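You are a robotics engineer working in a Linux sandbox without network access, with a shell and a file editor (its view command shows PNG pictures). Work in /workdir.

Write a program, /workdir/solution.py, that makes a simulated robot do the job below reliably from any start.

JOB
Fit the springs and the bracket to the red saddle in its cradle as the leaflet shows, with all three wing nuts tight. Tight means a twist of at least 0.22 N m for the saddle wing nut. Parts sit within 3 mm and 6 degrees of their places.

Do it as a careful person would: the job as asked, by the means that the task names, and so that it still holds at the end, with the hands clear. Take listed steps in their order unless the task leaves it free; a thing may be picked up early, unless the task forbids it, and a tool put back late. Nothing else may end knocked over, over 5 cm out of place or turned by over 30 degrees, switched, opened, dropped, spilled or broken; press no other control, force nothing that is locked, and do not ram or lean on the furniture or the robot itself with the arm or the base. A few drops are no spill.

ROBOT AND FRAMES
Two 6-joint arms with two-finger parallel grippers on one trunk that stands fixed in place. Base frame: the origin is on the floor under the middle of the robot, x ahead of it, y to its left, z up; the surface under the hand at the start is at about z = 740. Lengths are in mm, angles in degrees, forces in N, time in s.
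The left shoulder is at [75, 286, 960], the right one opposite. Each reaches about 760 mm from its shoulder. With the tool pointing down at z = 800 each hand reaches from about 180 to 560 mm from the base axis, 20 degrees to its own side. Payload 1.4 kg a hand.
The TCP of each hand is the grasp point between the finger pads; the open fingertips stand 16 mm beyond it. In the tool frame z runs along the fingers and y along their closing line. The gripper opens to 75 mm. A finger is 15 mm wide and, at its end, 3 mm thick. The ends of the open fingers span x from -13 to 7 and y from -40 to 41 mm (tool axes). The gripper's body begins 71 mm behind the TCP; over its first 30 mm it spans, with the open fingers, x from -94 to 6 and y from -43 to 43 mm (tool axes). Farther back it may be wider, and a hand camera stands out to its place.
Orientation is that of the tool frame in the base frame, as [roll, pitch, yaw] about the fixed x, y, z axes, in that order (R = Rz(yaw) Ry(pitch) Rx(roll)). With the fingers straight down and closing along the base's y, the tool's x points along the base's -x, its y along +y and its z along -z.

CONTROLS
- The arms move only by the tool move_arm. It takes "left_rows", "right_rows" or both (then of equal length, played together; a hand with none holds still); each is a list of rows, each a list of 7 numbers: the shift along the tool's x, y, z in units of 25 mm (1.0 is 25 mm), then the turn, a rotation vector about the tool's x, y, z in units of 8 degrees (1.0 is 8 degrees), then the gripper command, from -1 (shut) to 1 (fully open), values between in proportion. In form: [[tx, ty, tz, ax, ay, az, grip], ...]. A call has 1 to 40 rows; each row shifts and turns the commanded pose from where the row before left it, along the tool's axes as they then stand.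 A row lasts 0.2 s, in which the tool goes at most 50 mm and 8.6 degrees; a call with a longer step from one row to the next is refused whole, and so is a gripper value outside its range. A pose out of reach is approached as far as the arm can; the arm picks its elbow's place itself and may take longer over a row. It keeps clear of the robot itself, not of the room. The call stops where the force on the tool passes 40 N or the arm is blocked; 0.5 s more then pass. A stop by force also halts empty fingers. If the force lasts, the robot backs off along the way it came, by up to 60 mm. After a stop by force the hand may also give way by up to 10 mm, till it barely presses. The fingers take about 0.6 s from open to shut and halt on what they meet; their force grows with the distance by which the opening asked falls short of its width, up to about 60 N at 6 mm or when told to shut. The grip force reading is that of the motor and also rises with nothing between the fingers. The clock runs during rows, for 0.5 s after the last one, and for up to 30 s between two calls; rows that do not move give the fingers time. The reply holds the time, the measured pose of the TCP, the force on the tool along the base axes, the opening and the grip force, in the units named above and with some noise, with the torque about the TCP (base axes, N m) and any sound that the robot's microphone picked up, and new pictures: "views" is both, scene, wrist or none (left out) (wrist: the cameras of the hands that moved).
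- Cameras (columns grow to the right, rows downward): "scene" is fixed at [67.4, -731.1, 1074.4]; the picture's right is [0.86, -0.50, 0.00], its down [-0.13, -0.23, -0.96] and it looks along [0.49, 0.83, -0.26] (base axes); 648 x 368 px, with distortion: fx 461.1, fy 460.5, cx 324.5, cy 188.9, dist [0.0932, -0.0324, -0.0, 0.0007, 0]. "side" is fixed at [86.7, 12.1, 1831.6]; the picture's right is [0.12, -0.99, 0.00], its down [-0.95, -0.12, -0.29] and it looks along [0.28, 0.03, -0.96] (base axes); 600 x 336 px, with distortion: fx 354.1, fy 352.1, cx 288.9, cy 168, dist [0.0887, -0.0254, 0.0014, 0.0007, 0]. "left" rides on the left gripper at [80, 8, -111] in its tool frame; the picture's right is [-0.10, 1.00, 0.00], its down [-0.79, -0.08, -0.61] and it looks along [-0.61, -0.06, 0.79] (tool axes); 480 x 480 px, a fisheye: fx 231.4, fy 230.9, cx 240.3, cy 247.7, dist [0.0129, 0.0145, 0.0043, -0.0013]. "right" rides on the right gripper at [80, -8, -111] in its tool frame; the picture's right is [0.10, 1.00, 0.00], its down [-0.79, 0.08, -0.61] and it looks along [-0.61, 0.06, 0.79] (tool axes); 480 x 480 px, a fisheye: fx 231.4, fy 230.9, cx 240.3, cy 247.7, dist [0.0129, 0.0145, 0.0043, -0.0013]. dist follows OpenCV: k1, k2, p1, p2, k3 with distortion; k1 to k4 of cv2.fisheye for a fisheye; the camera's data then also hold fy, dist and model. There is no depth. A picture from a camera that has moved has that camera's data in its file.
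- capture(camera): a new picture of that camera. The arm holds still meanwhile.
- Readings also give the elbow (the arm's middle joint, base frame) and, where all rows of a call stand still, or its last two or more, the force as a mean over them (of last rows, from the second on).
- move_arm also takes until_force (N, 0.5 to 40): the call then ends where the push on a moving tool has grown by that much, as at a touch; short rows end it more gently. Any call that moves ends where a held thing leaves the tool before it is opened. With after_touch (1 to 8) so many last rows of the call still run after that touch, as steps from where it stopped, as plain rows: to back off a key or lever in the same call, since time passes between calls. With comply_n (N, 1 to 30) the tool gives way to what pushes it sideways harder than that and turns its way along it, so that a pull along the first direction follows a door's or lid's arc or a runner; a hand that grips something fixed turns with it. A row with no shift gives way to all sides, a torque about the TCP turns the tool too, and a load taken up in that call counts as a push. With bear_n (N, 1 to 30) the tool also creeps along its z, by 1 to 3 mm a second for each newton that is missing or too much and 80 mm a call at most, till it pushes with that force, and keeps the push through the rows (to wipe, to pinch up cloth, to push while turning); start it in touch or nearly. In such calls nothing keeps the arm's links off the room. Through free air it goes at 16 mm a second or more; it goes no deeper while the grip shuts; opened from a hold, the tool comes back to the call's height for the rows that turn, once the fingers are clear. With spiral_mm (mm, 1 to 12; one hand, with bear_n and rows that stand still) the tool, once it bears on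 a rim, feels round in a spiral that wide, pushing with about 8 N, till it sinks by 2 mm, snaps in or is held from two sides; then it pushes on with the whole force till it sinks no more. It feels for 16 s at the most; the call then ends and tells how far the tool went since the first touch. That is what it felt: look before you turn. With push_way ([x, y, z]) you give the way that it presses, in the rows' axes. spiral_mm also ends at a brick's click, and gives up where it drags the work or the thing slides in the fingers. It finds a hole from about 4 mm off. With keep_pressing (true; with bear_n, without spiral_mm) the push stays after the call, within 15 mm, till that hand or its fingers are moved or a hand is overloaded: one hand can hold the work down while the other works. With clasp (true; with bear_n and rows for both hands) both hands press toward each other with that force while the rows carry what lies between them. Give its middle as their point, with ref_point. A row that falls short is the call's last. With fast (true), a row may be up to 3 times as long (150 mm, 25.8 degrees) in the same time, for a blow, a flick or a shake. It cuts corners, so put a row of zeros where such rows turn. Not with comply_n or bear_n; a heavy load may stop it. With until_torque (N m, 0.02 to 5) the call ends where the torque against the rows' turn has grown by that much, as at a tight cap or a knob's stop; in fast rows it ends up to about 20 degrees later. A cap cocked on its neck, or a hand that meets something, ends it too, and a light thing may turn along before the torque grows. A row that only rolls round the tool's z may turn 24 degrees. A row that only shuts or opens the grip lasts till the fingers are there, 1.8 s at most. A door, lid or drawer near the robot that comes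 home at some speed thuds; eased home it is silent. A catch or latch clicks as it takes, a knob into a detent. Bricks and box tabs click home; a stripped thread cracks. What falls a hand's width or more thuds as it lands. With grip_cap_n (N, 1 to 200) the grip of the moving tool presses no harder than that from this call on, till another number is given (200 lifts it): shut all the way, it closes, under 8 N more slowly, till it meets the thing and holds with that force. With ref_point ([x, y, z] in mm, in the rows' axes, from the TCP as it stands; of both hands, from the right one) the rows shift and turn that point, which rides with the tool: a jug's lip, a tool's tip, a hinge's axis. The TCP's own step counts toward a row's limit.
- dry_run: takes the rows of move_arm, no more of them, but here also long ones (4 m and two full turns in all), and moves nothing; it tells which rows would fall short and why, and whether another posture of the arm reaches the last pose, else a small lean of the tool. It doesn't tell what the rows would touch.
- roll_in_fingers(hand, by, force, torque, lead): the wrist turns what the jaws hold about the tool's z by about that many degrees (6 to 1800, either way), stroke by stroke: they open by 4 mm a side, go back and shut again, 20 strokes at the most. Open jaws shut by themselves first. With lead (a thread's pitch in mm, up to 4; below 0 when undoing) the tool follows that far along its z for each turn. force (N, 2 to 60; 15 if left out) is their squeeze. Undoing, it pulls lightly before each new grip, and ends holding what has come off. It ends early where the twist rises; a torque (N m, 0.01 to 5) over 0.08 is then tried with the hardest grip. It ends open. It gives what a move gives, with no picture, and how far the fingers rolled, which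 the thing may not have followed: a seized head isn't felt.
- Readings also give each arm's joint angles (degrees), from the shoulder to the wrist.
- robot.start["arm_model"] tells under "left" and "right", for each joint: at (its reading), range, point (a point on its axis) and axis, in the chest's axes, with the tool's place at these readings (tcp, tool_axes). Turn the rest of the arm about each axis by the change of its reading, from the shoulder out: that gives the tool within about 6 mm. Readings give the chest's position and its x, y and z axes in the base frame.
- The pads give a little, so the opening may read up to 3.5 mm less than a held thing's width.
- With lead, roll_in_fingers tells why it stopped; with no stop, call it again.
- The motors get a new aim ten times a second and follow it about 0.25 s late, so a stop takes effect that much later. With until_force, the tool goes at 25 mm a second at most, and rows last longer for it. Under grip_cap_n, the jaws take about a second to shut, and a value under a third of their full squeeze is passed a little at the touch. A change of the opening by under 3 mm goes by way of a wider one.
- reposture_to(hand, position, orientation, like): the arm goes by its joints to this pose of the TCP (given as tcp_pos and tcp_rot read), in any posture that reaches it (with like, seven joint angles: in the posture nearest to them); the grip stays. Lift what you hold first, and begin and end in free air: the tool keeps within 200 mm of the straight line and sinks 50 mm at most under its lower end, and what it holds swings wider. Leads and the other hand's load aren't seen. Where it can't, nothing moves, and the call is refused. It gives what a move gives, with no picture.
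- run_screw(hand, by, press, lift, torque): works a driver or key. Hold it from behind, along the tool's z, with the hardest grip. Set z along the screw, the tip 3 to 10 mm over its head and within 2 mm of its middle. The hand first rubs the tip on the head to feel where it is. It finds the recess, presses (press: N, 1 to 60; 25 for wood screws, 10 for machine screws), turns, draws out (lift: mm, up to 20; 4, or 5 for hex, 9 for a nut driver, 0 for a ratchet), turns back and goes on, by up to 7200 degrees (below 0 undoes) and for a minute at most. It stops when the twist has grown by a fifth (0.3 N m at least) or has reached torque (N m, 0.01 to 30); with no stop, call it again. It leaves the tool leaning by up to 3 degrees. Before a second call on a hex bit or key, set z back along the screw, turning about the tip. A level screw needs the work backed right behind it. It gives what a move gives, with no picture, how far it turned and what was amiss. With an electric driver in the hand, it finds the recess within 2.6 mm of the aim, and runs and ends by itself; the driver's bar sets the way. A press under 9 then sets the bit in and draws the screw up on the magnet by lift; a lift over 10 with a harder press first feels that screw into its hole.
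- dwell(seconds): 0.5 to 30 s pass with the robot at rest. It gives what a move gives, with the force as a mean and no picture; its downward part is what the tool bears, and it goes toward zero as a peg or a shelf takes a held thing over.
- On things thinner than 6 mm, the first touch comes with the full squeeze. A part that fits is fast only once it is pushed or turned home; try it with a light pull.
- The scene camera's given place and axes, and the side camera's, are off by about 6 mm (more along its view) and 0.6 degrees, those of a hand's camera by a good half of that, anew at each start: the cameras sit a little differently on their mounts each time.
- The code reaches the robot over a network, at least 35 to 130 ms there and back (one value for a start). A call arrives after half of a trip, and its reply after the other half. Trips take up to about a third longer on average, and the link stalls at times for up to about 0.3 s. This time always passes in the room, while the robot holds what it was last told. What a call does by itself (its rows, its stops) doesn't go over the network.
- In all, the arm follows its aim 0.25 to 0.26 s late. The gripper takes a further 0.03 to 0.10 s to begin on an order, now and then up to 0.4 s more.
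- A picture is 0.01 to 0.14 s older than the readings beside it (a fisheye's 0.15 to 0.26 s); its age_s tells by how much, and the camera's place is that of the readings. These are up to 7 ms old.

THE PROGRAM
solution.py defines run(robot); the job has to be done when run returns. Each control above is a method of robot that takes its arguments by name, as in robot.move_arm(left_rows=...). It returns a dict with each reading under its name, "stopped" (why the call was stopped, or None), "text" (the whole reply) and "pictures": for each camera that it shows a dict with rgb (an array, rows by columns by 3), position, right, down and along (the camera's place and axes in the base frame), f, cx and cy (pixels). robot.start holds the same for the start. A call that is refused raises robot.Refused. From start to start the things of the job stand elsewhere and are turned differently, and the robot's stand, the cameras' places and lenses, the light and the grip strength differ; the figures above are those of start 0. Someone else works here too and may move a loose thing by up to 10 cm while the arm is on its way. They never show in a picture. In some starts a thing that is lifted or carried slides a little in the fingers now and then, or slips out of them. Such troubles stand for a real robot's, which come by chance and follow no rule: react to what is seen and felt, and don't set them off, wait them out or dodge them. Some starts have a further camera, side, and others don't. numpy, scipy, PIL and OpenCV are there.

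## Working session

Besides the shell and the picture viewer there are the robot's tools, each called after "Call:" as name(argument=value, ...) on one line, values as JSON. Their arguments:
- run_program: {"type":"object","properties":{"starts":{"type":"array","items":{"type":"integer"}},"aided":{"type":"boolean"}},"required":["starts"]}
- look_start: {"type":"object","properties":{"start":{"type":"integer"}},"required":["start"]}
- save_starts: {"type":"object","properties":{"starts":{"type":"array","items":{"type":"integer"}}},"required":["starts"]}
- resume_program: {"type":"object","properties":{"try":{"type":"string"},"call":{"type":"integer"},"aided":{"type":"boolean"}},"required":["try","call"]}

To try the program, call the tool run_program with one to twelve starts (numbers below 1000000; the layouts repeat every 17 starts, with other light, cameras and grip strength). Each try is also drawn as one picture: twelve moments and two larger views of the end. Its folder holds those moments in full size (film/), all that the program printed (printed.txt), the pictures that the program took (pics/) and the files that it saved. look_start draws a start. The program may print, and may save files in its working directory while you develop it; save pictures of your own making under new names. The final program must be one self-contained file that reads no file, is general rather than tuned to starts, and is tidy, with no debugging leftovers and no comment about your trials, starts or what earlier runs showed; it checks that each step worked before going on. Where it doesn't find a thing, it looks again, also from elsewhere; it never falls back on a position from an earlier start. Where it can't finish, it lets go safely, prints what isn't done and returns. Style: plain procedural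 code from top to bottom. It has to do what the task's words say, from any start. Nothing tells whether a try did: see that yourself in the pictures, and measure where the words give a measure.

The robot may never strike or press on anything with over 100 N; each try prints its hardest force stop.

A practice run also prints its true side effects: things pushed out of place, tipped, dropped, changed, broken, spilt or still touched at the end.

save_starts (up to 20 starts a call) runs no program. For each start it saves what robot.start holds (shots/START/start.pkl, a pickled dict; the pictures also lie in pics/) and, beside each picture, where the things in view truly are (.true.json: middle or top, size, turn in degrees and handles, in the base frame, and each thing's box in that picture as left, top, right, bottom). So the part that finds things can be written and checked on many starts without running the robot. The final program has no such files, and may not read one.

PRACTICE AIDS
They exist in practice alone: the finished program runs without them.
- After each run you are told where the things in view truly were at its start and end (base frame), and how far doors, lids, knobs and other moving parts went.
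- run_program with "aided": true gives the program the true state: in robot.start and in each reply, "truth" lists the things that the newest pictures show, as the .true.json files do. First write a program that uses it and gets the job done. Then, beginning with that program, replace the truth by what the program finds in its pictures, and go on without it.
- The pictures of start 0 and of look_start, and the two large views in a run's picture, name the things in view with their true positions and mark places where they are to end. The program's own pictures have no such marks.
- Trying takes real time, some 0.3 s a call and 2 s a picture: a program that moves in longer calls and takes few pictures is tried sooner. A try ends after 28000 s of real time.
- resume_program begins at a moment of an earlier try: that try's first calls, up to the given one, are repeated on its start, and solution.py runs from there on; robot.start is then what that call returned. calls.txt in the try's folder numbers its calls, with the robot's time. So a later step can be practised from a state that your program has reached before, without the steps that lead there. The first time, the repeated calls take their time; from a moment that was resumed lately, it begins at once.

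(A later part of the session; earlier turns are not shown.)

```bash
cd /workdir; ls; ls runs 2>/dev/null | tail -15; cat dev/seg.py; cat dev/brief.py; cat dev/rec.py; cat dev/e6.py; cat dev/mk.sh
```

```text
__pycache__
dev
pics
runs
shots
solution.py
src
start0
tmp
013_start217
013_start218
013_start219
013_start220
014_start222
014_start223
014_start224
014_start226
014_start227
014_start228
014_start229
014_start230
014_start232
014_start233
014_start236
# python dev/seg.py RUN from to [regex] [width]
import sys,re,signal;signal.signal(signal.SIGPIPE,signal.SIG_DFL)
for l in open(f'/workdir/runs/{sys.argv[1]}/log.txt'):
    m=re.match(r'\[(\d+) \d+\] *',l)
    if not m or not int(sys.argv[2])<=int(m[1])<=int(sys.argv[3]) or (len(sys.argv)>4 and not re.search(sys.argv[4],l)): continue
    l=re.sub(r'-?\d+\.\d*',lambda m:('%.0f'%float(m[0]) if abs(float(m[0]))>=40 else '%.1f'%float(m[0]) if abs(float(m[0]))>=1 else m[0].replace('0.','.',1).rstrip('.-') or '0'),l[m.end():])
    print(m[1],re.sub(r'\[ | \]',lambda m:m[0].strip(),re.sub(r' +',' ',l.rstrip()))[:int(sys.argv[5]) if len(sys.argv)>5 else 150])
import sys,re
for d in sys.argv[1:]:
    o=[]
    for l in open(f'/workdir/runs/{d}/log.txt'):
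        w=l.replace('[',' ').replace(']',' ').split()
        if len(w)<3: continue
        k=w[2]
        if k=='PLAN': o.append(' %s:%s%s%s'%(w[0],w[3][:3],w[4],'' if 'True' in w else '>' if 'False' in w else '?'))
        elif k=='FITTED': o.append('+')
        elif k=='END': o.append(' END %ss/%ss'%(w[1],w[4]))
        elif k in('CAP','RETRY','LOOK','NOT','LOST','RAKE','CLEAR','SEARCH','STOPPED','SET','TIGHTEN','Traceback','TIGHT','LEFT'): o.append({'RETRY':'r','LOOK':'L','NOT':'N','SET':'d','TIGHTEN':'t','TIGHT':'T','LEFT':' left%s'%w[-1],'STOPPED':'' if 'torque' in l else '!'}.get(k,'(%s)'%k))
    print(d[4:],re.sub('r{3,}',lambda m:'r%d'%len(m[0]),''.join(o)))
# dev recorder: wraps the robot, logs every call to log.pkl (append mode) and log.txt
import pickle, time, traceback, types
np.set_printoptions(suppress=True, precision=2, linewidth=250)
REC = {'n': 0, 'clock': 0, 'truth': [], 't0': time.time(), 'pics': 0}
LIMIT, STEP_LIMIT, RESUME = 3600, 260, None
def log(*a):
    with open('log.txt', 'a') as f: print('[%d %.0f]' % (REC['n'], REC['clock']), *[('%.2f' % x if isinstance(x, (float, np.floating)) else x) for x in a], file=f)
def dump(**e):
    with open('log.pkl', 'ab') as f: pickle.dump(dict(e, n=REC['n']), f)
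def note_truth(T):
    for t in T or []:
        REC['truth'] = [k for k in REC['truth'] if not (k['name'] == t['name'] and np.abs(np.array(k['centre']) - t['centre']).max() < 8)] + [t]
_take_picture, _play = take_picture, play
def take_picture(robot, hand):
    p = _take_picture(robot, hand); REC['pics'] += 1; p['n'] = REC['n']
    dump(kind='pic', hand=hand, shot=REC['shot'], q=p['q'], slack=p['slack'], width=p['width'], truth=REC['now'], error=arms[hand]['error'].copy())
    return p
def play(robot, hand, path, opening=None, **o):
    r = _play(robot, hand, path, opening, **o)
    dump(kind='move', hand=hand, **{k: arms[hand][k] for k in ('q', 'aim', 'width', 'force', 'torque')})
    return r
def recorded(robot):
    def wrap(name):
        def f(**k):
            if time.time() - REC['t0'] > LIMIT or REC['n'] - REC.get('mark', 0) > STEP_LIMIT: raise TimeoutError('dev cap')
            r = getattr(robot, name)(**k); REC['n'] += 1; REC['last'] = r
            REC['clock'] = r.get('clock', REC['clock'])
            if name == 'capture':
                REC['shot'] = r['pictures'][k['camera']]; REC['now'] = r.get('truth'); note_truth(r.get('truth'))
            elif r.get('stopped'): log('STOPPED', r['stopped'])
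            if name != 'capture':
                for l in r['text'].split('\n'):
                    if 'sound' in l or 'thud' in l or 'click' in l or 'crack' in l or 'short' in l: log('TEXT', l)
            return r
        return f
    note_truth(robot.start.get('truth'))
    return types.SimpleNamespace(start=robot.start, Refused=robot.Refused, **{n: wrap(n) for n in ('move_arm', 'capture', 'dwell', 'roll_in_fingers', 'reposture_to', 'dry_run')})
def run(robot):
    if RESUME: resume(*RESUME)
    try: main(recorded(robot))
    except TimeoutError: log('CAP')
    except Exception: log(traceback.format_exc()); print(traceback.format_exc()[-600:])
    log('END real %.0f s, pics %d' % (time.time() - REC['t0'], REC['pics']))
KIND={'rubber pad':'pad','coil spring':'spring','nose spacer':'spacer','spring cup':'cup','saddle bracket':'bracket','saddle washer':'washer','saddle wing nut':'nut'}
def true_miss(kind,pose):
    c=apply(pose,[0,-22.5*(kind=='bracket'),height_of(kind)/2]);T=[t for t in REC.get('now') or [] if KIND.get(t['name'])==kind]
    if not T: return ''
    t=min(T,key=lambda t:np.linalg.norm(t['centre']-c))
    return 'TRUE %s z%d t%d/%.0f'%((t['centre']-c).round().astype(int).tolist(),t['foot_top_z'][0],t['tilt'],tilt_of(dict(kind=kind,pose=pose)))
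def checkpoint(todo):
    REC['mark']=REC['n']
    dump(kind='state',arms=arms,parts=parts,todo=todo,bench={k:bench[k] for k in ('frame','saddle','rest','stacks')})
def resume(run,n):
    global prepare
    with open(f'/workdir/runs/{run}/log.pkl','rb') as f:
        while True:
            e=pickle.load(f)
            if e['kind']=='state' and e['n']==n: break
    arms.update(e['arms']);parts[:]=e['parts'];STEPS[:]=e['todo'];bench.update(e['bench']);map_bench();map_obstacles();REC['n']=REC['mark']=n
    dump(kind='cal', error={h: arms[h]['error'] for h in HANDS}, frame=bench['frame'], saddle=bench['saddle'])
    prepare=lambda robot:True
import os
LIMIT, STEP_LIMIT = 1900, 10**6
def main(robot):
    if not prepare(robot): return
    B={0: [487.0, 528.0], 1: [444.0, 466.0], 2: [578.0, 414.0], 3: [464.0, 495.0], 4: [431.0, 471.0], 5: [413.0, 486.0], 6: [423.0, 497.0], 7: [400.0, 553.0], 8: [596.0, 503.0], 9: [471.0, 446.0], 10: [400.0, 598.0], 11: [484.0, 554.0], 12: [461.0, 347.0], 13: [474.0, 455.0], 14: [416.0, 566.0], 15: [516.0, 515.0], 16: [388.0, 459.0]}
    n=min(B,key=lambda k:np.linalg.norm(np.array(B[k])-[t['centre'][:2] for t in REC['truth'] if t['name']=='saddle bracket'][0]));log('LAYOUT',n)
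    checkpoint([])
    def nut():
        stud=n%3
        if fit_part(robot,'nut',stud): tighten(robot,parts[-1])
    if n%17 in (5,7,2,15): nut()
    for kind in ('pad','spring','spacer','cup','washer','nut'):
        for attempt in range(9):
            for part in [part for part in parts if "stud" not in part and doubtful(part)]:
                if (part["kind"] == kind or {kind, part["kind"]} == {"spring", "spacer"}) and any(p is part for p in parts): look_again(robot, part)
            plans=[(*plan_for(part,1,30),part) for part in loose_parts(kind)]
            hard=[p for p in plans if not p[2]]
            if not hard:
                log('DONE',kind,len(plans),'of',still_needed(kind));break
            score,grip,direct,part=max(hard,key=lambda p:p[0])
            log('PLAN', kind, middle(part), 'r',reach_to(nearest_hand(middle(part)),middle(part)),'tilt', tilt_of(part), *([grip['hand'], 'grip', grip['score'], 'lean', np.degrees(np.arcsin(-grip['tool'][1][2, 0])), 'w', grip['width'], score] if grip else []))
            if grip is None: make_room(robot,part,1)
            elif take(robot,part,grip): set_down(robot,grip['hand'],1)
        checkpoint([])
    if n%17 not in (5,7,2,15): nut()
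#!/bin/bash
cd /workdir; cat src/*.py dev/rec.py "$@" > solution.py; python -m py_compile solution.py
```

```bash
cd /workdir; python dev/brief.py 014_start227 014_start228 014_start229 014_start230 014_start236; for r in 227 228; do echo == $r; python dev/seg.py 014_start$r 0 2000 'PLAN|DONE|LOOK|RAKE|CLEAR|SET|LOST|FITTED|TIGHT|shut|STOPP' 130; done
```

```text
start227  65:pad530.64?d 82:pad451.65?d 99:pad713.12?d 119:spa357.18?d 135:cup670.41?dL 162:was399.3?dL 192:nut717.02?d 208:nut479.26?L 232:nut480.38?d 248:nut0+t!T END 825s/1083s
start228 L 74:nut1L 90:nut1+t!T 192:pad550.88?d 210:pad643.41?dL 240:spr635.83?dL 266:spa682.74?d 282:nut527.12?d 301:nut275.71?dL END 833s/1116s
start229  64:pad738.93?(CLEAR)dL 90:pad738.93?(RAKE)L 111:pad703.02?d 128:spr366.56?d 144:spr698.28?d 161:was499.86?d 178:was389.25?d 195:was388.74?d 215:was389.88?d 232:was390.04?d 249:was389.15?d 266:was391.16?d 283:was389.05?d 300:was389.85?dLL 336:nut573.89?dL 357:nut353.19?d 373:nut355.66?d 390:nut354.59?LL 422:nut353.74?d 438:nut354.8?d 454:nut354.25?d 470:nut353.76?d 486:nut355.12?d 502:nut2r+tT END 1287s/1659s
start230 L 74:cup536.72?dL 107:nut720.33?(RAKE)L 128:nut686.78?d 148:nut0r+t!T END 766s/995s
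start236  64:nut0+t!T 162:pad740.86?(RAKE)L 184:pad720.15?dL 214:spr326.11?dL 239:spa558.08?d 258:cup476.24?d 275:cup710.49?d 294:cup540.64?d 311:cup540.18?d 328:cup540.95?!L 351:cup539.28?d 368:cup539.49?d 385:cup542.94?d 402:cup540.58?d 420:nut336.58?d 438:nut340.41?L 462:nut340.01?d 477:nut359.87?d 493:nut360.36?d 509:nut360.2?d 525:nut359.2?d 541:nut361.38?d 557:nut359.63?d END 1207s/1584s
== 227
65 PLAN pad [531 -270 746] r 472 tilt .00 right grip 11.2 lean 5.0 w 32 -9.2
74 shut 29.1 32 [2.2 -.2 .23] [.1 .2 2.9]
76 SET DOWN pad [349 -69 766] [35.5 35.9 108 33.8 6.5 83]
82 PLAN pad [452 -264 746] r 393 tilt .00 right grip 11.2 lean 5.0 w 32 -11.1
91 shut 30.0 32 [.97 .03 -.21] [-.3 -.8 1.8]
93 SET DOWN pad [357 -154 766] [25.4 32.4 115 27.1 3.8 27.7]
99 PLAN pad [713 -133 746] r 674 tilt .00 right grip 7.0 lean 45 w 32 -20.5
110 shut 28.3 32 [-1.5 .55 1.2] [.2 -.2 1.6]
113 SET DOWN pad [397 -244 757] [23.2 26.9 135 -2.6 41 64]
119 DONE pad 3 of 3
119 DONE spring 2 of 2
119 PLAN spacer [357 -311 762] r 297 tilt .00 right grip 11.2 lean 5.0 w 26 -13.7
127 shut 24.6 26 [-.83 .3 .41] [-.1 .1 -1.0]
129 SET DOWN spacer [427 -149 788] [21.8 41 93 40 3.5 24.2]
135 DONE spacer 1 of 1
135 PLAN cup [670 -217 745] r 616 tilt .00 right grip 10.0 lean 35.0 w 31.0 -13.6
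145 shut 27.8 31.0 [.19 .04 .26] [2.4 .7 2.6]
147 SET DOWN cup [458 -70 766] [23.8 49 87 37.5 -33.2 -77]
153 DONE cup 2 of 2
153 LOOK [399 -120 755]
162 PLAN washer [399 -120 757] r 384 tilt 31.1 left grip 6.5 lean 25.0 w 22 -14.8
174 shut 20.6 22 [-1.1 1.3 .83] [.4 -1.0 2.5]
176 SET DOWN washer [438 419 755] [15.8 48 90 38.9 -.71 17.7]
183 LOOK [440 420 743]
192 DONE washer 3 of 3
192 PLAN nut [717 -63 752] r 698 tilt .00 right grip 6.5 lean 52 w 3.8 -20.9
200 shut 2.7 3.8 [1.7 .92 2.6] [-1.8 -1.1 .4]
202 SET DOWN nut [460 -198 778] [5.7 29.1 137 -32.6 -28.7 -23.9]
208 PLAN nut [479 -180 760] r 436 tilt .00 right grip 11.2 lean 5.0 w 3.8 -16.3
216 shut 2.9 3.8 [-1.8 -.37 1.3] [-.4 .1 .6]
222 LOOK [479 -179 761]
232 PLAN nut [480 -176 760] r 438 tilt .00 right grip 10.9 lean 12.5 w 3.8 -16.6
240 shut 2.9 3.8 [-2.2 -1.1 -3.2] [-.7 .4 2.2]
242 SET DOWN nut [482 -192 775] [14.4 45 88 42 13.9 76]
248 DONE nut 3 of 3
248 PLAN nut 0 [311 201 752] tilt .00 left grip 11.0 lean 10.0 w 17.0 True 16.4
258 shut 16.1 17.0 [1.7 -1.5 .99] [.5 .7 -.4]
279 FITTED nut 0 TRUE [0, -1, -1] z821 t0/0
279 TIGHTEN 0 ('left', 15, np.float64(-96), np.float64(84))
323 STOPPED stopped in row 11 (left hand): the held thing left the tool; the commanded pose is now the measured one
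341 STOPPED stopped in row 6 (left hand): the torque grew by the amount asked; the commanded pose is now the measured one
349 TIGHT TRUE [-1, -1, -1] z815 t0/0
== 228
64 LOOK [276 -58 760]
74 PLAN nut 1 [434 -108 760] tilt .00 left grip 8.3 lean 17.5 w 17.0 True 13.0
79 LOOK [434 -108 760]
90 PLAN nut 1 [483 -128 760] tilt .00 left grip 8.2 lean 30.0 w 17.0 True 11.9
102 shut 15.8 17.0 [.42 -.67 .67] [-.7 1.6 2.1]
122 FITTED nut 1 TRUE [-2, 1, -1] z821 t0/0
122 TIGHTEN 1 ('left', 10, np.float64(-90), np.float64(90))
167 STOPPED stopped in row 15 (left hand): the held thing left the tool; the commanded pose is now the measured one
185 STOPPED stopped in row 10 (left hand): the torque grew by the amount asked; the commanded pose is now the measured one
192 TIGHT TRUE [0, 3, -1] z815 t0/0
192 PLAN pad [551 -188 746] r 503 tilt .00 right grip 10.6 lean 10.0 w 32 -11.6
202 shut 30.5 32 [-.02 -.69 .05] [-.5 .4 .5]
204 SET DOWN pad [410 -103 766] [27.7 41 99 36.1 8.5 73]
210 PLAN pad [643 -153 746] r 602 tilt .00 right grip 9.1 lean 32.5 w 32 -11.7
222 shut 30.8 32 [-.46 .73 0] [-.3 1.0 4.1]
224 SET DOWN pad [316 -137 766] [23.8 19.5 139 6.0 -30.7 -62]
230 DONE pad 3 of 3
230 LOOK [636 -63 754]
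240 PLAN spring [636 -62 754] r 623 tilt 90 right grip 9.6 lean 42 w 28 -18.2
248 shut 26.2 28 [-.38 -.64 -.53] [-1.9 -.5 .2]
250 SET DOWN spring [481 -119 785] [43 66 69 58 45 -71]
257 LOOK [486 -123 769]
266 DONE spring 2 of 2
266 PLAN spacer [683 -22.9 762] r 682 tilt .00 right grip 8.7 lean 52 w 26 -12.6
273 shut 24.5 26 [2.7 2.0 3.2] [-1.1 -.3 .7]
275 SET DOWN spacer [404 -41 790] [24.4 33.7 118 -1.8 -48 -53]
282 DONE spacer 1 of 1
282 DONE cup 2 of 2
282 DONE washer 3 of 3
282 PLAN nut [527 -43 760] r 533 tilt .00 left grip 9.2 lean 27.5 w 41 -10.2
291 shut 40 41 [-.39 .61 -1.2] [1.8 -.7 .4]
294 SET DOWN nut [415 467 764] [25.9 32.0 119 3.6 4.2 8.6]
301 PLAN nut [276 -59 760] r 324 tilt .00 right grip 9.3 lean -15.0 w 41 -10.9
309 shut 39.8 41 [1.1 .45 -.05] [-.4 -.5 1.3]
311 SET DOWN nut [302 -46 774] [32.1 37.1 111 34.8 -18.4 77]
318 LOOK [299 -43 760]
327 DONE nut 2 of 2
```

```bash
cd /workdir; for r in 229; do echo == $r; python dev/seg.py 014_start$r 0 425 'PLAN|DONE|LOOK|RAKE|CLEAR|SET|LOST|FITTED|TIGHT|STOPP' 110; done; for r in 236; do echo == $r; python dev/seg.py 014_start$r 160 480 'PLAN|DONE|LOOK|RAKE|CLEAR|SET|LOST|FITTED|TIGHT|STOPP' 130; done; cat dev/lib.py | head -80
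```

```text
== 229
64 PLAN pad [739 -83 746] r 713 tilt .00
64 CLEAR spacer [634 -63 770]
74 SET DOWN spacer [349 -115 791] [21.8 18.6 138 -5.2 -33.9 -46]
80 LOOK [352 -109 770]
90 PLAN pad [739 -83 746] r 713 tilt .00
90 RAKE pad [739 -83 746] [15.2 89 22.9 23.3 -25.2 -99] [6.0 6.7 8.0] tilt 50
102 LOOK [717 -107 746]
111 PLAN pad [703 -118 746] r 668 tilt .00 right grip 5.0 lean 48 w 32 -17.6
122 SET DOWN pad [470 -57 768] [20.0 47 95 17.8 -45 -63]
128 DONE pad 3 of 3
128 PLAN spring [367 -295 760] r 307 tilt .00 right grip 11.2 lean 5.0 w 28 -13.9
138 SET DOWN spring [377 -190 784] [17.5 32.4 110 34.1 .59 16.1]
144 PLAN spring [698 -227 760] r 642 tilt .00 right grip 9.6 lean 45 w 28 -15.6
155 SET DOWN spring [451 -153 785] [25.5 27.7 130 -19.5 16.9 17.5]
161 DONE spring 2 of 2
161 DONE spacer 1 of 1
161 DONE cup 2 of 2
161 PLAN washer [500 -157 750] r 462 tilt .00 right grip 7.0 lean 7.5 w 22 -20.4
172 SET DOWN washer [390 -262 757] [9.8 32.9 117 28.0 -7.6 -66]
178 PLAN washer [389 -262 741] r 331 tilt .00 right grip 6.8 lean 10.0 w 22 -20.5
189 SET DOWN washer [390 -262 756] [8.8 32.1 118 26.7 -10.0 -67]
195 PLAN washer [389 -262 741] r 331 tilt .00 right grip 7.5 lean .00 w 22 -20.0
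209 SET DOWN washer [389 -262 756] [12.1 34.7 115 30.5 -3.0 -64]
215 PLAN washer [390 -261 741] r 332 tilt .00 right grip 7.1 lean -2.5 w 22 -20.1
226 SET DOWN washer [390 -260 755] [9.8 41 103 38.6 .09 -21.6]
232 PLAN washer [390 -261 741] r 332 tilt .00 right grip 7.1 lean -2.5 w 22 -20.1
243 SET DOWN washer [389 -261 755] [9.7 41 104 38.4 .09 -21.7]
249 PLAN washer [389 -262 741] r 331 tilt .00 right grip 6.8 lean 10.0 w 22 -20.5
260 SET DOWN washer [389 -262 757] [8.8 31.8 118 26.7 -10.0 -67]
266 PLAN washer [391 -260 741] r 334 tilt .00 right grip 6.8 lean 10.0 w 22 -20.5
277 SET DOWN washer [390 -263 757] [8.6 32.0 118 26.7 -10.0 -67]
283 PLAN washer [389 -262 741] r 331 tilt .00 right grip 7.5 lean .00 w 22 -20.0
294 SET DOWN washer [390 -260 756] [13.0 33.5 117 30.2 -3.3 -78]
300 PLAN washer [390 -261 741] r 332 tilt .00 right grip 7.1 lean -2.5 w 22 -20.1
311 SET DOWN washer [391 -261 756] [11.4 40 105 37.5 .59 -35.0]
317 LOOK [295 -227 746]
327 LOOK [275 -109 752]
336 PLAN nut [574 -155 760] r 534 tilt .00 right grip 10.6 lean 20.0 w 41 -16.5
345 SET DOWN nut [351 -294 766] [1.2 18.4 139 3.2 -.19 -.27]
352 LOOK [288 -201 757]
357 PLAN nut [353 -294 752] r 293 tilt .00 right grip 11.2 lean 5.0 w 17.0 -15.9
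367 SET DOWN nut [353 -294 756] [4.8 29.2 124 23.8 -3.9 -42]
373 PLAN nut [356 -294 752] r 296 tilt .00 right grip 11.2 lean 5.0 w 17.0 -15.9
384 SET DOWN nut [354 -293 756] [4.9 29.2 124 23.9 -3.9 -41]
390 PLAN nut [355 -294 752] r 295 tilt .00 right grip 11.2 lean 5.0 w 3.8 -15.9
404 LOOK [354 -294 751]
413 LOOK [295 -227 747]
422 PLAN nut [354 -291 752] r 294 tilt .00 right grip 11.2 lean 5.0 w 3.8 -15.9
== 236
162 TIGHT TRUE [0, -2, -1] z815 t0/0
162 PLAN pad [741 -232 746] r 684 tilt .00
162 RAKE pad [741 -232 746] [14.8 86 31.8 22.2 51 100] [6.4 -6.3 8.5] tilt 60
175 LOOK [717 -209 746]
184 PLAN pad [720 -216 746] r 665 tilt .00 right grip 6.7 lean 45 w 32 -16.1
198 SET DOWN pad [360 -134 765] [21.1 24.0 145 -25.1 -24.0 -29.3]
205 DONE pad 3 of 3
205 LOOK [326 -205 769]
214 PLAN spring [326 -205 769] r 282 tilt .00 right grip 11.1 lean 7.5 w 28 -13.7
223 SET DOWN spring [458 -152 785] [20.4 48 81 45 5.2 20.3]
230 LOOK [462 -151 770]
239 DONE spring 2 of 2
239 PLAN spacer [558 -318 762] r 498 tilt .00 right grip 10.8 lean 12.5 w 26 -12.6
251 SET DOWN spacer [464 -51 786] [31.8 55 67 51 11.6 46]
258 DONE spacer 1 of 1
258 PLAN cup [476 -273 745] r 417 tilt .00 right grip 11.2 lean 5.0 w 31.0 -15.9
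268 SET DOWN cup [412 -248 757] [10.3 40 103 33.2 2.4 -4.7]
275 PLAN cup [710 -92 745] r 683 tilt .00 right grip 5.3 lean 48 w 31.0 -22.8
286 SET DOWN cup [539 -188 766] [3.5 61 68 50 -45 -85]
294 PLAN cup [541 -180 754] r 495 tilt .00 right grip 10.9 lean 12.5 w 31.0 -17.0
304 SET DOWN cup [539 -180 767] [15.1 61 61 48 2.7 .18]
311 PLAN cup [540 -179 754] r 495 tilt .00 right grip 10.9 lean 12.5 w 31.0 -17.0
321 SET DOWN cup [539 -180 766] [15.1 61 61 47 2.7 .22]
328 PLAN cup [541 -180 754] r 496 tilt .00 right grip 10.9 lean 12.5 w 31.0 -17.0
339 STOPPED stopped in row 1 (right hand): the held thing left the tool; the commanded pose is now the measured one
342 LOOK [540 -179 754]
351 PLAN cup [539 -179 754] r 494 tilt .00 right grip 10.9 lean 12.5 w 31.0 -17.0
361 SET DOWN cup [539 -180 767] [15.1 61 60 48 2.7 .21]
368 PLAN cup [539 -181 754] r 494 tilt .00 right grip 10.9 lean 12.5 w 31.0 -17.0
378 SET DOWN cup [538 -180 767] [15.1 61 61 47 2.7 .21]
385 PLAN cup [543 -180 754] r 498 tilt .00 right grip 10.9 lean 12.5 w 31.0 -17.0
395 SET DOWN cup [539 -180 767] [15.1 61 61 47 2.7 .22]
402 PLAN cup [541 -181 754] r 495 tilt .00 right grip 10.9 lean 12.5 w 31.0 -17.0
413 SET DOWN cup [538 -180 767] [15.1 61 61 47 2.7 .21]
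420 DONE washer 3 of 3
420 PLAN nut [337 28.3 752] r 388 tilt .00 left grip 9.4 lean 5.0 w 41 -10.0
431 SET DOWN nut [363 431 767] [22.4 32.0 115 26.2 2.5 27.1]
438 PLAN nut [340 -268 752] r 282 tilt .00 right grip 11.2 lean 5.0 w 3.8 -14.4
452 LOOK [341 -268 752]
462 PLAN nut [340 -269 752] r 282 tilt .00 right grip 11.2 lean 5.0 w 41 -14.4
471 SET DOWN nut [359 -248 764] [11.7 31.0 118 27.8 2.5 -3.2]
477 PLAN nut [360 -249 752] r 304 tilt .00 right grip 11.2 lean 5.0 w 41 -14.4
import pickle,glob,time,sys,json,os
for _f in sorted(glob.glob('/workdir/src/*.py')): exec(compile(open(_f).read(),_f,'exec'))
np.set_printoptions(suppress=True, precision=2, linewidth=200)
def rd(r,h): return np.array(r[h+'_tcp_pos'],float),Rotation.from_euler('xyz',r[h+'_tcp_rot'],degrees=True).as_matrix()
def old_pics(s,cal=True,run='004'):
    L=pickle.load(open(f'/workdir/runs/{run}_start{s}/log.pkl','rb'));P=[];T={}
    for h in HANDS: arms[h]['error']=pickle.load(open(f'/workdir/tmp/cal{s}.pkl','rb'))[h] if cal else USUAL_ERROR.copy()
    for e in L:
        h=e['hand'];q=inverse(h,rd(e['read'],h));P.append(make_picture(h,e['pic'],q,np.tanh((inverse(h,e['cmd'])-q)/.1),e['read'][h+'_gripper_width']))
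        for t in e['truth']:
            if not any(k[0]==t['name'] and np.abs(np.array(k[1])-t['centre']).max()<4 for k in T): T[(t['name'],tuple(t['centre']))]=t
    return P,list(T.values())
def grid_img(ims,cols):
    ims=list(ims)
    while len(ims)%cols: ims.append(ims[0]*0)
    return np.vstack([np.hstack(ims[i:i+cols]) for i in range(0,len(ims),cols)])
def zoom(p,X,size,n=600):
    e=p['camera'][0];d=unit(np.array(X,float)-e);r=unit(np.cross(d,UP));dn=np.cross(d,r)
    u=np.linspace(-size/2,size/2,n);g=X+u[None,:,None]*r+u[:,None,None]*dn
    return np.ascontiguousarray(sample(p['rgb'],project(p,g),cv2.INTER_LANCZOS4)[...,::-1])
def ortho(P,low,high,z,step=1.0,power=4):
    g=level_grid(low,high,z,step);acc=0;ws=1e-30
    for p in P:
        px=project(p,g);d=g-p['camera'][0];r=np.linalg.norm(d,axis=-1)
        w=sample(cv2.erode(p['open'],np.ones((9,9))),px,cv2.INTER_NEAREST)*((-d[...,2]/r)/(r/200))**power
        acc=acc+sample(p['rgb'],px,cv2.INTER_CUBIC)*w[...,None];ws=ws+w
    return np.ascontiguousarray(np.uint8(acc/ws[...,None])[...,::-1])
def layout(s):
    T=[]
    for f in sorted(glob.glob(f'/workdir/shots/{s%17}/pics/*.true.json')):
        for t in json.load(open(f))['things']:
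            if not any(k['name']==t['name'] and np.abs(np.array(k['centre'])-t['centre']).max()<4 for k in T): T.append(t)
    return T
def load(d):
    L=[]
    with open(f'/workdir/runs/{d}/log.pkl','rb') as f:
        while True:
            try: L.append(pickle.load(f))
            except Exception: return L
def pics_of(L,lo=0,hi=10**9):
    P=[]
    for e in L:
        if e['kind']=='pic' and lo<=e['n']<=hi:
            p=make_picture(e['hand'],e['shot'],e['q'],e['slack'] if 'slack' in e else np.tanh(e['lag']/.1),e['width']);p['truth']=e['truth'];p['n']=e['n'];P.append(p)
    return P
def use_cal(d):
    f=f'/workdir/tmp/good_{d}.pkl'
    if d[:3]>'013': c=[e for e in load(d) if e['kind']=='cal'][0]
    else:
        if not os.path.exists(f): good_pics(d)
        c=pickle.load(open(f,'rb'))
    bench.update(frame=c['frame'],saddle=c['saddle'],rest=c['saddle']);map_bench()
    for h in HANDS: arms[h]['error']=c['error'][h]
    return c
def run_log(d):
    use_cal(d);return load(d)
def good_pics(d):
    f=f'/workdir/tmp/good_{d}.pkl'
    if d[:3]=='004': P=old_pics(int(d[9:]),False)[0][::1]
    else:
        L=load(d);c=[e for e in L if e['kind']=='cal'];P=pics_of(L,0,c[0]['n'] if c else 59)
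    if not os.path.exists(f) and d[:3]<='013':
        if d[:3]=='004': keep=set(np.random.default_rng(0).permutation(len(P))[:32]);Q=[p for i,p in enumerate(P) if i in keep]
        else: Q=P
        for h in HANDS: arms[h]['error']=USUAL_ERROR.copy()
        for p in Q: locate_picture(p)
        calibrate(Q,match_features(Q),(10,5,2,1));m=match_features(Q);place_bench(calibrate(Q,m,(5,2,1)));G=calibrate(Q,m,(3,1.5,.7,.4,.4),height_at);place_bench(G)
        near=[p for p in G if np.linalg.norm(p["camera"][0]-bench["frame"][0]-STUD_TOP*UP)<330]
        bench["saddle"],_=fit_pose(studs_outline,bench["saddle"],near,[3,3,1e-3,1e-3,1e-3,1],[4,3,2,1.5])
        pickle.dump(dict(good=[i for i,p in enumerate(P) if any(p is g for g in G)],error={h:arms[h]['error'] for h in HANDS},frame=bench['frame'],saddle=bench['saddle']),open(f,'wb'))
    c=use_cal(d);P=[P[i] for i in c.get('good',range(len(P)))]
    for p in P: locate_picture(p)
    return P
R13=[r for r in sorted(os.listdir('/workdir/runs')) if r[:3]=='013']
R12=[r for r in sorted(os.listdir('/workdir/runs')) if r[:3]=='012']
ALL=['006_start17','006_start18','006_start24','006_start27','004_start22','004_start29']+[f'007_start{s}' for s in (35,36,37,38,40,42,43,45,47,48,49,50)]
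def log(*a): pass
def scatter(sets,xl,yl,n=300,title=''):
    im=np.full((n,n,3),255,np.uint8);px=lambda x,y:(int((x-xl[0])/(xl[1]-xl[0])*n),int(n-(y-yl[0])/(yl[1]-yl[0])*n))
    st=lambda l:min((1e-1,.2,.5,1,2,5,10,20,50,100),key=lambda s:abs((l[1]-l[0])/s-6))
```

```bash
cd /workdir; cat dev/t_find.py; sed -n 80,200p dev/lib.py | cut -c1-220; cat tmp/ringopt.txt
```

```text
import sys;sys.path.insert(0,'dev')
from lib import *
exec(open('dev/aid.py').read())
LAY=pickle.load(open('tmp/layouts.pkl','rb'))
V='-v' in sys.argv
A=[a for a in sys.argv[1:] if a[0]!='-']
for d in (ALL[int(A[0])::2] if A[0] in '01' else A):
    P=good_pics(d);T=[t for t in LAY[int(d.split('start')[1])%17] if 'block' not in t['name']];t0=time.time();DBG.clear();parts.clear()
    note_parts(P);F=list(parts)
    pickle.dump(F,open(f'tmp/parts_{d}.pkl','wb'))
    out=['== %s %.1f s'%(d,time.time()-t0)];used=set();errs=[]
    sh=lambda g:'%s%s t%.0f g%.0f s%.2f'%(g['kind'],middle(g).round().astype(int).tolist(),tilt_of(g),g.get('area',0),g['support'])
    for g in F:
        i=min(range(len(T)),key=lambda i:np.linalg.norm(T[i]['centre']-middle(g)));t=T[i];c=apply(g['pose'],[0,-22.5*(g['kind']=='bracket'),height_of(g['kind'])/2]);e=np.linalg.norm(t['centre']-c)
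        tl=tilt_of(g);tl=min(tl,180-tl) if g['kind'] in('spring','spacer','washer') else tl
        ok=KIND[t['name']][:2]==g['kind'][:2] and e<6 and abs(tl-t['tilt'])<7
        if e<15: used.add(i)
        if e<15 and g['kind'] in('spring','spacer'): out[0]+=' %s:%.3f'%(t['name'][-6:-3],g['rough'])
        if ok: errs.append(g['support'])
        if V or not ok:
            pl=[p for p,k in DBG if isinstance(k,dict) and k['pose'] is g['pose']]
            out.append('  '+sh(g)+(' TRUE %s %s %d'%(KIND[t['name']],t['centre'],t['tilt']) if e<25 else ' FALSE')+' | '+'; '.join('%s t%.0f g%.0f s%.2f'%(k['kind'],tilt_of(k),k['area'],k['support']) for p,k in DBG if pl and p is pl[0] and 'area' in k and k['pose'] is not g['pose'] and e<25))
    out+=['  MISSED %s %s'%(t['name'],t['centre']) for i,t in enumerate(T) if i not in used]
    out[0]+=' min support %.2f'%min(errs)
    print('\n'.join(out),flush=True)
    st=lambda l:min((1e-1,.2,.5,1,2,5,10,20,50,100),key=lambda s:abs((l[1]-l[0])/s-6))
    for g in np.arange(np.ceil(xl[0]/st(xl))*st(xl),xl[1],st(xl)): cv2.line(im,px(g,yl[0]),px(g,yl[1]),(210,)*3);cv2.putText(im,'%g'%round(g,2),(px(g,0)[0],n-2),0,.3,(0,0,0))
    for g in np.arange(np.ceil(yl[0]/st(yl))*st(yl),yl[1],st(yl)): cv2.line(im,px(xl[0],g),px(xl[1],g),(210,)*3);cv2.putText(im,'%g'%round(g,2),(0,px(0,g)[1]),0,.3,(0,0,0))
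    for i,(x,y) in enumerate(sets):
        for a,b in zip(x,y): cv2.circle(im,px(np.clip(a,*xl),np.clip(b,*yl)),1,[(255,0,0),(0,150,0),(0,0,255),(200,0,200),(0,160,200),(0,0,0)][i%6],-1)
    cv2.putText(im,title,(30,12),0,.45,(0,0,0));im[0]=im[:,0]=0
    return im
DBG=[]
_refine,_identify=refine,identify
def refine(*a):
    r=_refine(*a);DBG.append((DBG_PLACE[0],r));return r
DBG_PLACE=[None]
def identify(place,*a):
    DBG_PLACE[0]=place;return _identify(place,*a)
def zoomed(p,X,size,n,marks,text=''):
    im=zoom(p,X,size,n);e=p['camera'][0];d=unit(X-e);r=unit(np.cross(d,UP));dn=np.cross(d,r)
    for (out,pose),col in zip(marks,[(0,255,0),(255,255,0),(255,0,255)]):
        for pts,*_ in out(local(pose,e)):
            w=apply(pose,pts)-e;w=w/(w@d)[:,None]*np.linalg.norm(X-e)
            for u in np.c_[w@r,w@dn]/size*(n-1)+n/2: cv2.circle(im,tuple(np.int32(u)),1,col,-1)
    cv2.putText(im,text,(2,12),0,.45,(255,255,0));return im
def smooth(p): p['smooth']=cv2.GaussianBlur(np.uint16(p["rgb"])*128,(0,0),.6);return p
np.set_printoptions(legacy='1.25')
0 0.66 theta=24.83 beside=4.66 land=5.11 press=1.32 pull0=0.54 pull=3.96 amp=1.83 period=4.65 n1=22.98 amp1=1.60 n2=8.98 amp2=0.72 pull2=2.52 deep=4.57 over=-0.01 pull3=1.16 press2=1.19
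```

```bash
cd /workdir; grep -n "^def \|^[A-Z_, ]* = " src/20_camera.py src/10_geometry.py | cut -c1-170; sed -n '/^def edge_profiles/,$p' src/20_camera.py | head -5; sed -n '/^def fit_pose/,$p' src/20_camera.py
```

```text
src/20_camera.py:6:MOUNT = {"left": (np.array([80.3, 8.0, -111.0]), rot([-28.44, -31.36, 91.78])),
src/20_camera.py:8:USUAL_ERROR = np.r_[np.zeros(6), 0, 0.057, 0.048, 0.46, 1.15, 0, 0.13, 0.02, 0, 0, 0.06, 0.05, np.zeros(10), -1.1]
src/20_camera.py:9:ERROR_SPREAD = np.r_[0.4, 0.4, 0.4, 4, 4, 4, 1e-3, 0.01, 0.01, 0.04, 0.15, 1e-3,
src/20_camera.py:11:MIDDLE_POSTURE = np.array([0.0, 25, 85, 70, 0, 0])
src/20_camera.py:12:TIP = 16.0
src/20_camera.py:13:FULL_OPENING = 75.0
src/20_camera.py:15:FINGER_SECTIONS = [(TIP, 5.6, -6.5, 3.0), (-4, 6.0, -23, 6.4), (-42, 7.0, -55, 19.0), (-60, 8.0, -70, 21.5)]
src/20_camera.py:20:def true_stand(hand, error):
src/20_camera.py:25:def true_tool(hand, q, slack, error):
src/20_camera.py:31:def true_mount(hand, error):
src/20_camera.py:35:def project(picture, points, camera=None):
src/20_camera.py:43:def lens_rays(picture, pixels):
src/20_camera.py:53:def on_level(picture, pixels, z):
src/20_camera.py:59:def sample(image, pixels, method=cv2.INTER_LINEAR):
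src/20_camera.py:67:def colours(picture, pixels, method=cv2.INTER_LINEAR):
src/20_camera.py:71:def open_view(picture):
src/20_camera.py:88:def locate_picture(picture):
src/20_camera.py:96:def make_picture(hand, shot, q, slack, width):
src/20_camera.py:110:def polyline(corners, spacing):
src/20_camera.py:121:def pictured_edges(outline, pose, pictures):
src/20_camera.py:136:def edge_strength(picture, along, normal, channel, pixels):
src/20_camera.py:148:def find_edges(picture, pixels, normal, gauge, reach):
src/20_camera.py:160:def edge_match(outline, pose, pictures, shifts):
src/20_camera.py:170:def fit_pose(outline, pose, pictures, spread, reaches, prior=None, axes=(np.eye(3), np.eye(3))):
src/20_camera.py:197:def spot(outline, pose, centre, picture, reach, give, sag=False):
src/20_camera.py:218:def finger_outline(width):
src/20_camera.py:230:def fingertips_seen(pictures):
src/20_camera.py:240:def level_grid(low, high, z, step=1.0):
src/20_camera.py:245:def bench_features(picture):
src/20_camera.py:262:def match_features(pictures):
src/20_camera.py:278:def calibrate(pictures, matches, scales, surface=None):
src/10_geometry.py:10:HANDS = ("left", "right")
src/10_geometry.py:11:UP = np.array([0.0, 0.0, 1.0])
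src/10_geometry.py:17:def unit(v):
src/10_geometry.py:21:def rot(vector):
src/10_geometry.py:25:def rotvec(matrix):
src/10_geometry.py:29:def angle(a, b):
src/10_geometry.py:33:def swing(a, b):
src/10_geometry.py:38:def compose(a, b):
src/10_geometry.py:42:def invert(pose):
src/10_geometry.py:46:def apply(pose, points):
src/10_geometry.py:50:def local(pose, points):
src/10_geometry.py:54:def shifted(pose, by):
src/10_geometry.py:58:def turned(pose, vector, about):
src/10_geometry.py:63:def yaw_of(pose):
src/10_geometry.py:68:def pointing(yaw, tilt, roll=0):
src/10_geometry.py:76:BASE = {"left": np.array([60.0, 300.0, 960.0]), "right": np.array([60.0, -300.0, 960.0])}
src/10_geometry.py:77:SHOULDER, UPPER_ARM, FOREARM, ELBOW_BEND, WRIST = 20.0, 264.0, 252.24, 13.761, 74.0
src/10_geometry.py:78:TOOL = np.array([44.0, 0.0, 166.3])
src/10_geometry.py:79:JOINT_LOW = np.array([-58.0, -45.0, 19.0, -87.0, -86.0, -117.0])
src/10_geometry.py:80:JOINT_HIGH = np.array([58.0, 116.0, 172.0, 87.0, 86.0, 117.0])
src/10_geometry.py:81:LINK_WEIGHT = np.array([12.8, 8.8, 4.5, 3.4, 6.9])
src/10_geometry.py:84:def chain(hand, q):
src/10_geometry.py:97:def forward(hand, q):
src/10_geometry.py:101:def inverse(hand, pose):
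src/10_geometry.py:121:def gravity_torque(hand, q):
def fit_pose(outline, pose, pictures, spread, reaches, prior=None, axes=(np.eye(3), np.eye(3))):
    """Move a thing till its outline lies on the pictures' edges.

    outline(eye) gives the outline in the thing's frame. spread tells how far the thing may shift
    and turn from the prior pose, along and about the given axes. Returns the pose and the share of the
    visible outline that lies on an edge."""
    prior = prior or pose
    hold = block_diag(*axes).T / np.array(spread, float)[:, None]
    support = 0.0
    for reach in reaches:
        rows, misses = [hold], [hold @ np.r_[prior[0] - pose[0], rotvec(prior[1] @ pose[1].T)]]
        found = total = 0
        for picture, points, pixels, slope, normal, gauge in pictured_edges(outline, pose, pictures):
            miss, strength = find_edges(picture, pixels, normal, gauge, reach)
            slope = np.einsum("nij,nj->ni", slope, normal)
            trust = np.clip(np.nan_to_num(strength) / 0.12 - 0.15, 0, 1)
            weight = trust / np.sqrt(1 + (miss / (0.3 * reach)) ** 2) / (0.4 * reach)
            rows.append(weight[:, None] * np.c_[slope, np.radians(np.cross(points - pose[0], slope))])
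            misses.append(weight * miss)
            found += (np.sqrt(trust) * np.exp(-miss ** 2)).sum()
            total += np.isfinite(strength).sum()
        step = np.linalg.lstsq(np.vstack(rows), np.concatenate(misses), rcond=None)[0]
        pose = pose[0] + step[:3], rot(step[3:]) @ pose[1]
        support = found / max(total, 20)
    return pose, support


def spot(outline, pose, centre, picture, reach, give, sag=False):
    """Find a thing in one picture, within reach of where it is expected: (pose, support).

    give tells how far it may have turned about its own axes. One picture doesn't tell the distance,
    so the thing is taken to be about as high as expected; with sag, it may have slid down."""
    centre = apply(pose, centre)
    axes = swing(UP, centre - picture["camera"][0])
    shifts = level_grid([-reach] * 2, [reach + 0.1] * 2, 0, 0.75).reshape(-1, 3) @ axes.T
    best = (edge_match(outline, pose, [picture], shifts) - 0.12 * (shifts ** 2).sum(1) / reach ** 2).argmax()
    found, own = shifted(pose, shifts[best]), local(pose, centre)
    for reaches in ([4, 3, 2], [2, 1.5]):
        found, support = fit_pose(outline, found, [picture], [2, 2, 1e-3, *give], reaches, (found[0], pose[1]), (axes, pose[1]))
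        slides = np.outer(np.arange(-15, 15, 0.2), axes[:, 2])
        x, y, z = (apply(found, own) + slides - centre).T
        cost = x * x + y * y + np.where(sag & (z < 0), 3 * np.log(1 + z * z / 2), (3 - 1.5 * sag) * z * z)
        found = shifted(found, slides[cost.argmin()])
    return found, support


# ---------------------------------------------------------------- self-calibration

def finger_outline(width):
    outline = []
    for side in (-1, 1):
        corners = np.array([(-35, 0.95, -18), (-15.8, 0.65, 4.5), (-6.3, 0.15, TIP), (5.5, 0.15, TIP),
                            (5.5, 2.83, TIP), (5.65, 6.25, -4)])
        corners[:, 1] = side * (corners[:, 1] + width / 2)
        points, tangents = polyline(corners, 2.0)
        outward = side * np.cross(tangents, [-0.6, 0, 0.8])
        outline.append((points, tangents, outward, "dark"))
    return outline


def fingertips_seen(pictures):
    """Where the middle between the open fingertips lies in the frame of their hand's camera."""
    bare = dict(pictures[0], camera=MOUNT[pictures[0]["hand"]], open=np.ones_like(pictures[0]["open"]),
                smooth=np.sort([picture["smooth"] for picture in pictures], axis=0)[int(0.7 * len(pictures))])
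    outline = finger_outline(FULL_OPENING)
    pose, _ = fit_pose(lambda eye: outline, (np.zeros(3), np.eye(3)), [bare],
                       [5, 3, 5, 0.3, 0.3, 0.3], [24, 18, 14, 10, 6, 4, 2, 1.5])
    return local(bare["camera"], apply(pose, [0, 0, TIP]))


def level_grid(low, high, z, step=1.0):
    x, y = np.meshgrid(np.arange(low[0], high[0], step), np.arange(low[1], high[1], step), indexing="ij")
    return np.stack([x, y, np.full_like(x, z)], axis=-1)


def bench_features(picture):
    """SIFT features of the picture laid flat on the bench: their rays, looks and rough places."""
    eye = picture["camera"][0]
    grid = level_grid(eye[:2] - [150, 350], eye[:2] + [400, 350], BOARD_TOP)
    pixels = project(picture, grid)
    flat = np.uint8(sample(picture["rgb"], pixels, cv2.INTER_CUBIC) @ np.float32([0, 0.4, 0.6]))
    mask = sample(cv2.erode(picture["open"], np.ones((19, 19))), pixels, cv2.INTER_NEAREST)
    sift = cv2.SIFT_create(1500, contrastThreshold=0.015)
    spots = {spot.pt: cv2.KeyPoint(*spot.pt, spot.size, 0, 0, spot.octave)
             for spot in sift.detect(flat, mask) if spot.size < 14}
    spots, looks = sift.compute(flat, list(spots.values()))
    if len(spots) < 10:
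        return None
    places = grid[0, 0] + np.array([(spot.pt[1], spot.pt[0], 0) for spot in spots])
    return unit(local(picture["camera"], places)), np.sqrt(looks / looks.sum(1, keepdims=True)), np.float32(places)


def match_features(pictures):
    """Pairs of picture numbers, and the two rays that see the same spot in them."""
    features = [(i, f) for i, f in enumerate(map(bench_features, pictures)) if f]
    pairs, rays = [], []
    for n, (i, a) in enumerate(features):
        for j, b in features[:n]:
            apart = np.maximum(np.abs(a[2][:, :1] - b[2][:, 0]), np.abs(a[2][:, 1:2] - b[2][:, 1])) > 80
            unlike = 1 - a[1] @ b[1].T + apart
            best = unlike.argmin(1)
            first, second = np.partition(unlike, 1, axis=1)[:, :2].T
            good = (unlike.min(0)[best] == first) & (first < 0.09) & (first < 0.56 * second)
            pairs += [(i, j)] * int(good.sum())
            rays.append(np.stack([a[0][good], b[0][best[good]]], axis=1))
    return np.array(pairs), np.vstack(rays)


def calibrate(pictures, matches, scales, surface=None):
    """Find both arms' errors, so that the fingertips are where they are seen and rays to the same
    spot meet; with surface, which gives the bench's height at any place, they meet on the bench.
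    Returns the pictures that agree with the others."""
    tips = {hand: fingertips_seen([p for p in pictures if p["hand"] == hand]) for hand in HANDS}
    pairs, rays = matches

    def sight_lines(errors):
        cameras = [compose(true_tool(p["hand"], p["q"], p["slack"], errors[p["hand"]]),
                           true_mount(p["hand"], errors[p["hand"]])) for p in pictures]
        return (np.array([camera[0] for camera in cameras])[pairs],
                (np.array([camera[1] for camera in cameras])[pairs] @ rays[..., None])[..., 0])

    def landings(eyes, seen, z):
        return eyes + seen * (z - eyes[..., 2:]) / seen[..., 2:]

    def misfits(x):
        errors = dict(zip(HANDS, x.reshape(2, -1)))
        eyes, seen = sight_lines(errors)
        baseline = unit(eyes[:, :1] - eyes[:, 1:])
        normals = np.cross(baseline, seen)
        gaps = (normals[:, 0] * seen[:, 1]).sum(1) / np.sqrt((normals ** 2).sum((1, 2))) * pictures[0]["focus"][0]
        parallax = (np.diff(landings(eyes, seen, levels), axis=1) * baseline).sum((1, 2)) * seen[:, :, 2].prod(1)
        fingers = [local(true_mount(hand, errors[hand]), [0, 0, TIP]) - tips[hand] for hand in HANDS]
        drift = [true_tool(hand, MIDDLE_POSTURE, 0, errors[hand])[0] - forward(hand, MIDDLE_POSTURE)[0]
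                 for hand in HANDS]
        return np.r_[gaps, parallax[flat], np.ravel(fingers) / 0.1, np.ravel(drift) / 5,
                     ((x.reshape(2, -1) - USUAL_ERROR) / ERROR_SPREAD).ravel()]

    x = np.concatenate([arms[hand]["error"] for hand in HANDS])
    levels, flat = 0.0, np.zeros(len(pairs), bool)
    if surface:
        eyes, seen = sight_lines(dict(zip(HANDS, x.reshape(2, -1))))
        levels = surface(landings(eyes, seen, BOARD_TOP).mean(1))[:, None, None]
        apart = np.linalg.norm(np.diff(landings(eyes, seen, levels), axis=1), axis=(1, 2))
        flat = (levels.ravel() < BOARD_TOP + 7) & (apart < 1 + 0.05 * np.linalg.norm(eyes[:, 0] - eyes[:, 1], axis=1))
    count = len(pairs) + flat.sum()
    free = np.flatnonzero(np.tile(ERROR_SPREAD, 2) > 2e-3)
    for scale in scales:
        now = misfits(x)
        slopes = np.array([(misfits(x + 0.01 * np.eye(len(x))[k]) - now) / 0.01 for k in free]).T
        weight, step = np.ones(len(now)), np.zeros(len(free))
        for _ in range(5):
            gaps = (now + slopes @ step)[:count]
            weight[:count] = 1 / (1 + (gaps / scale) ** 2) / (1 + scale) ** 2
            step = np.linalg.solve((slopes.T * weight) @ slopes, -slopes.T @ (now * weight))
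        x[free] += step
    for hand, error in zip(HANDS, x.reshape(2, -1)):
        arms[hand]["error"] = error
    for picture in pictures:
        locate_picture(picture)
    gaps = np.abs(gaps[:len(pairs)])
    return [p for i, p in enumerate(pictures) if np.median(np.r_[gaps[(pairs == i).any(1)], 0]) < 1.5]
```

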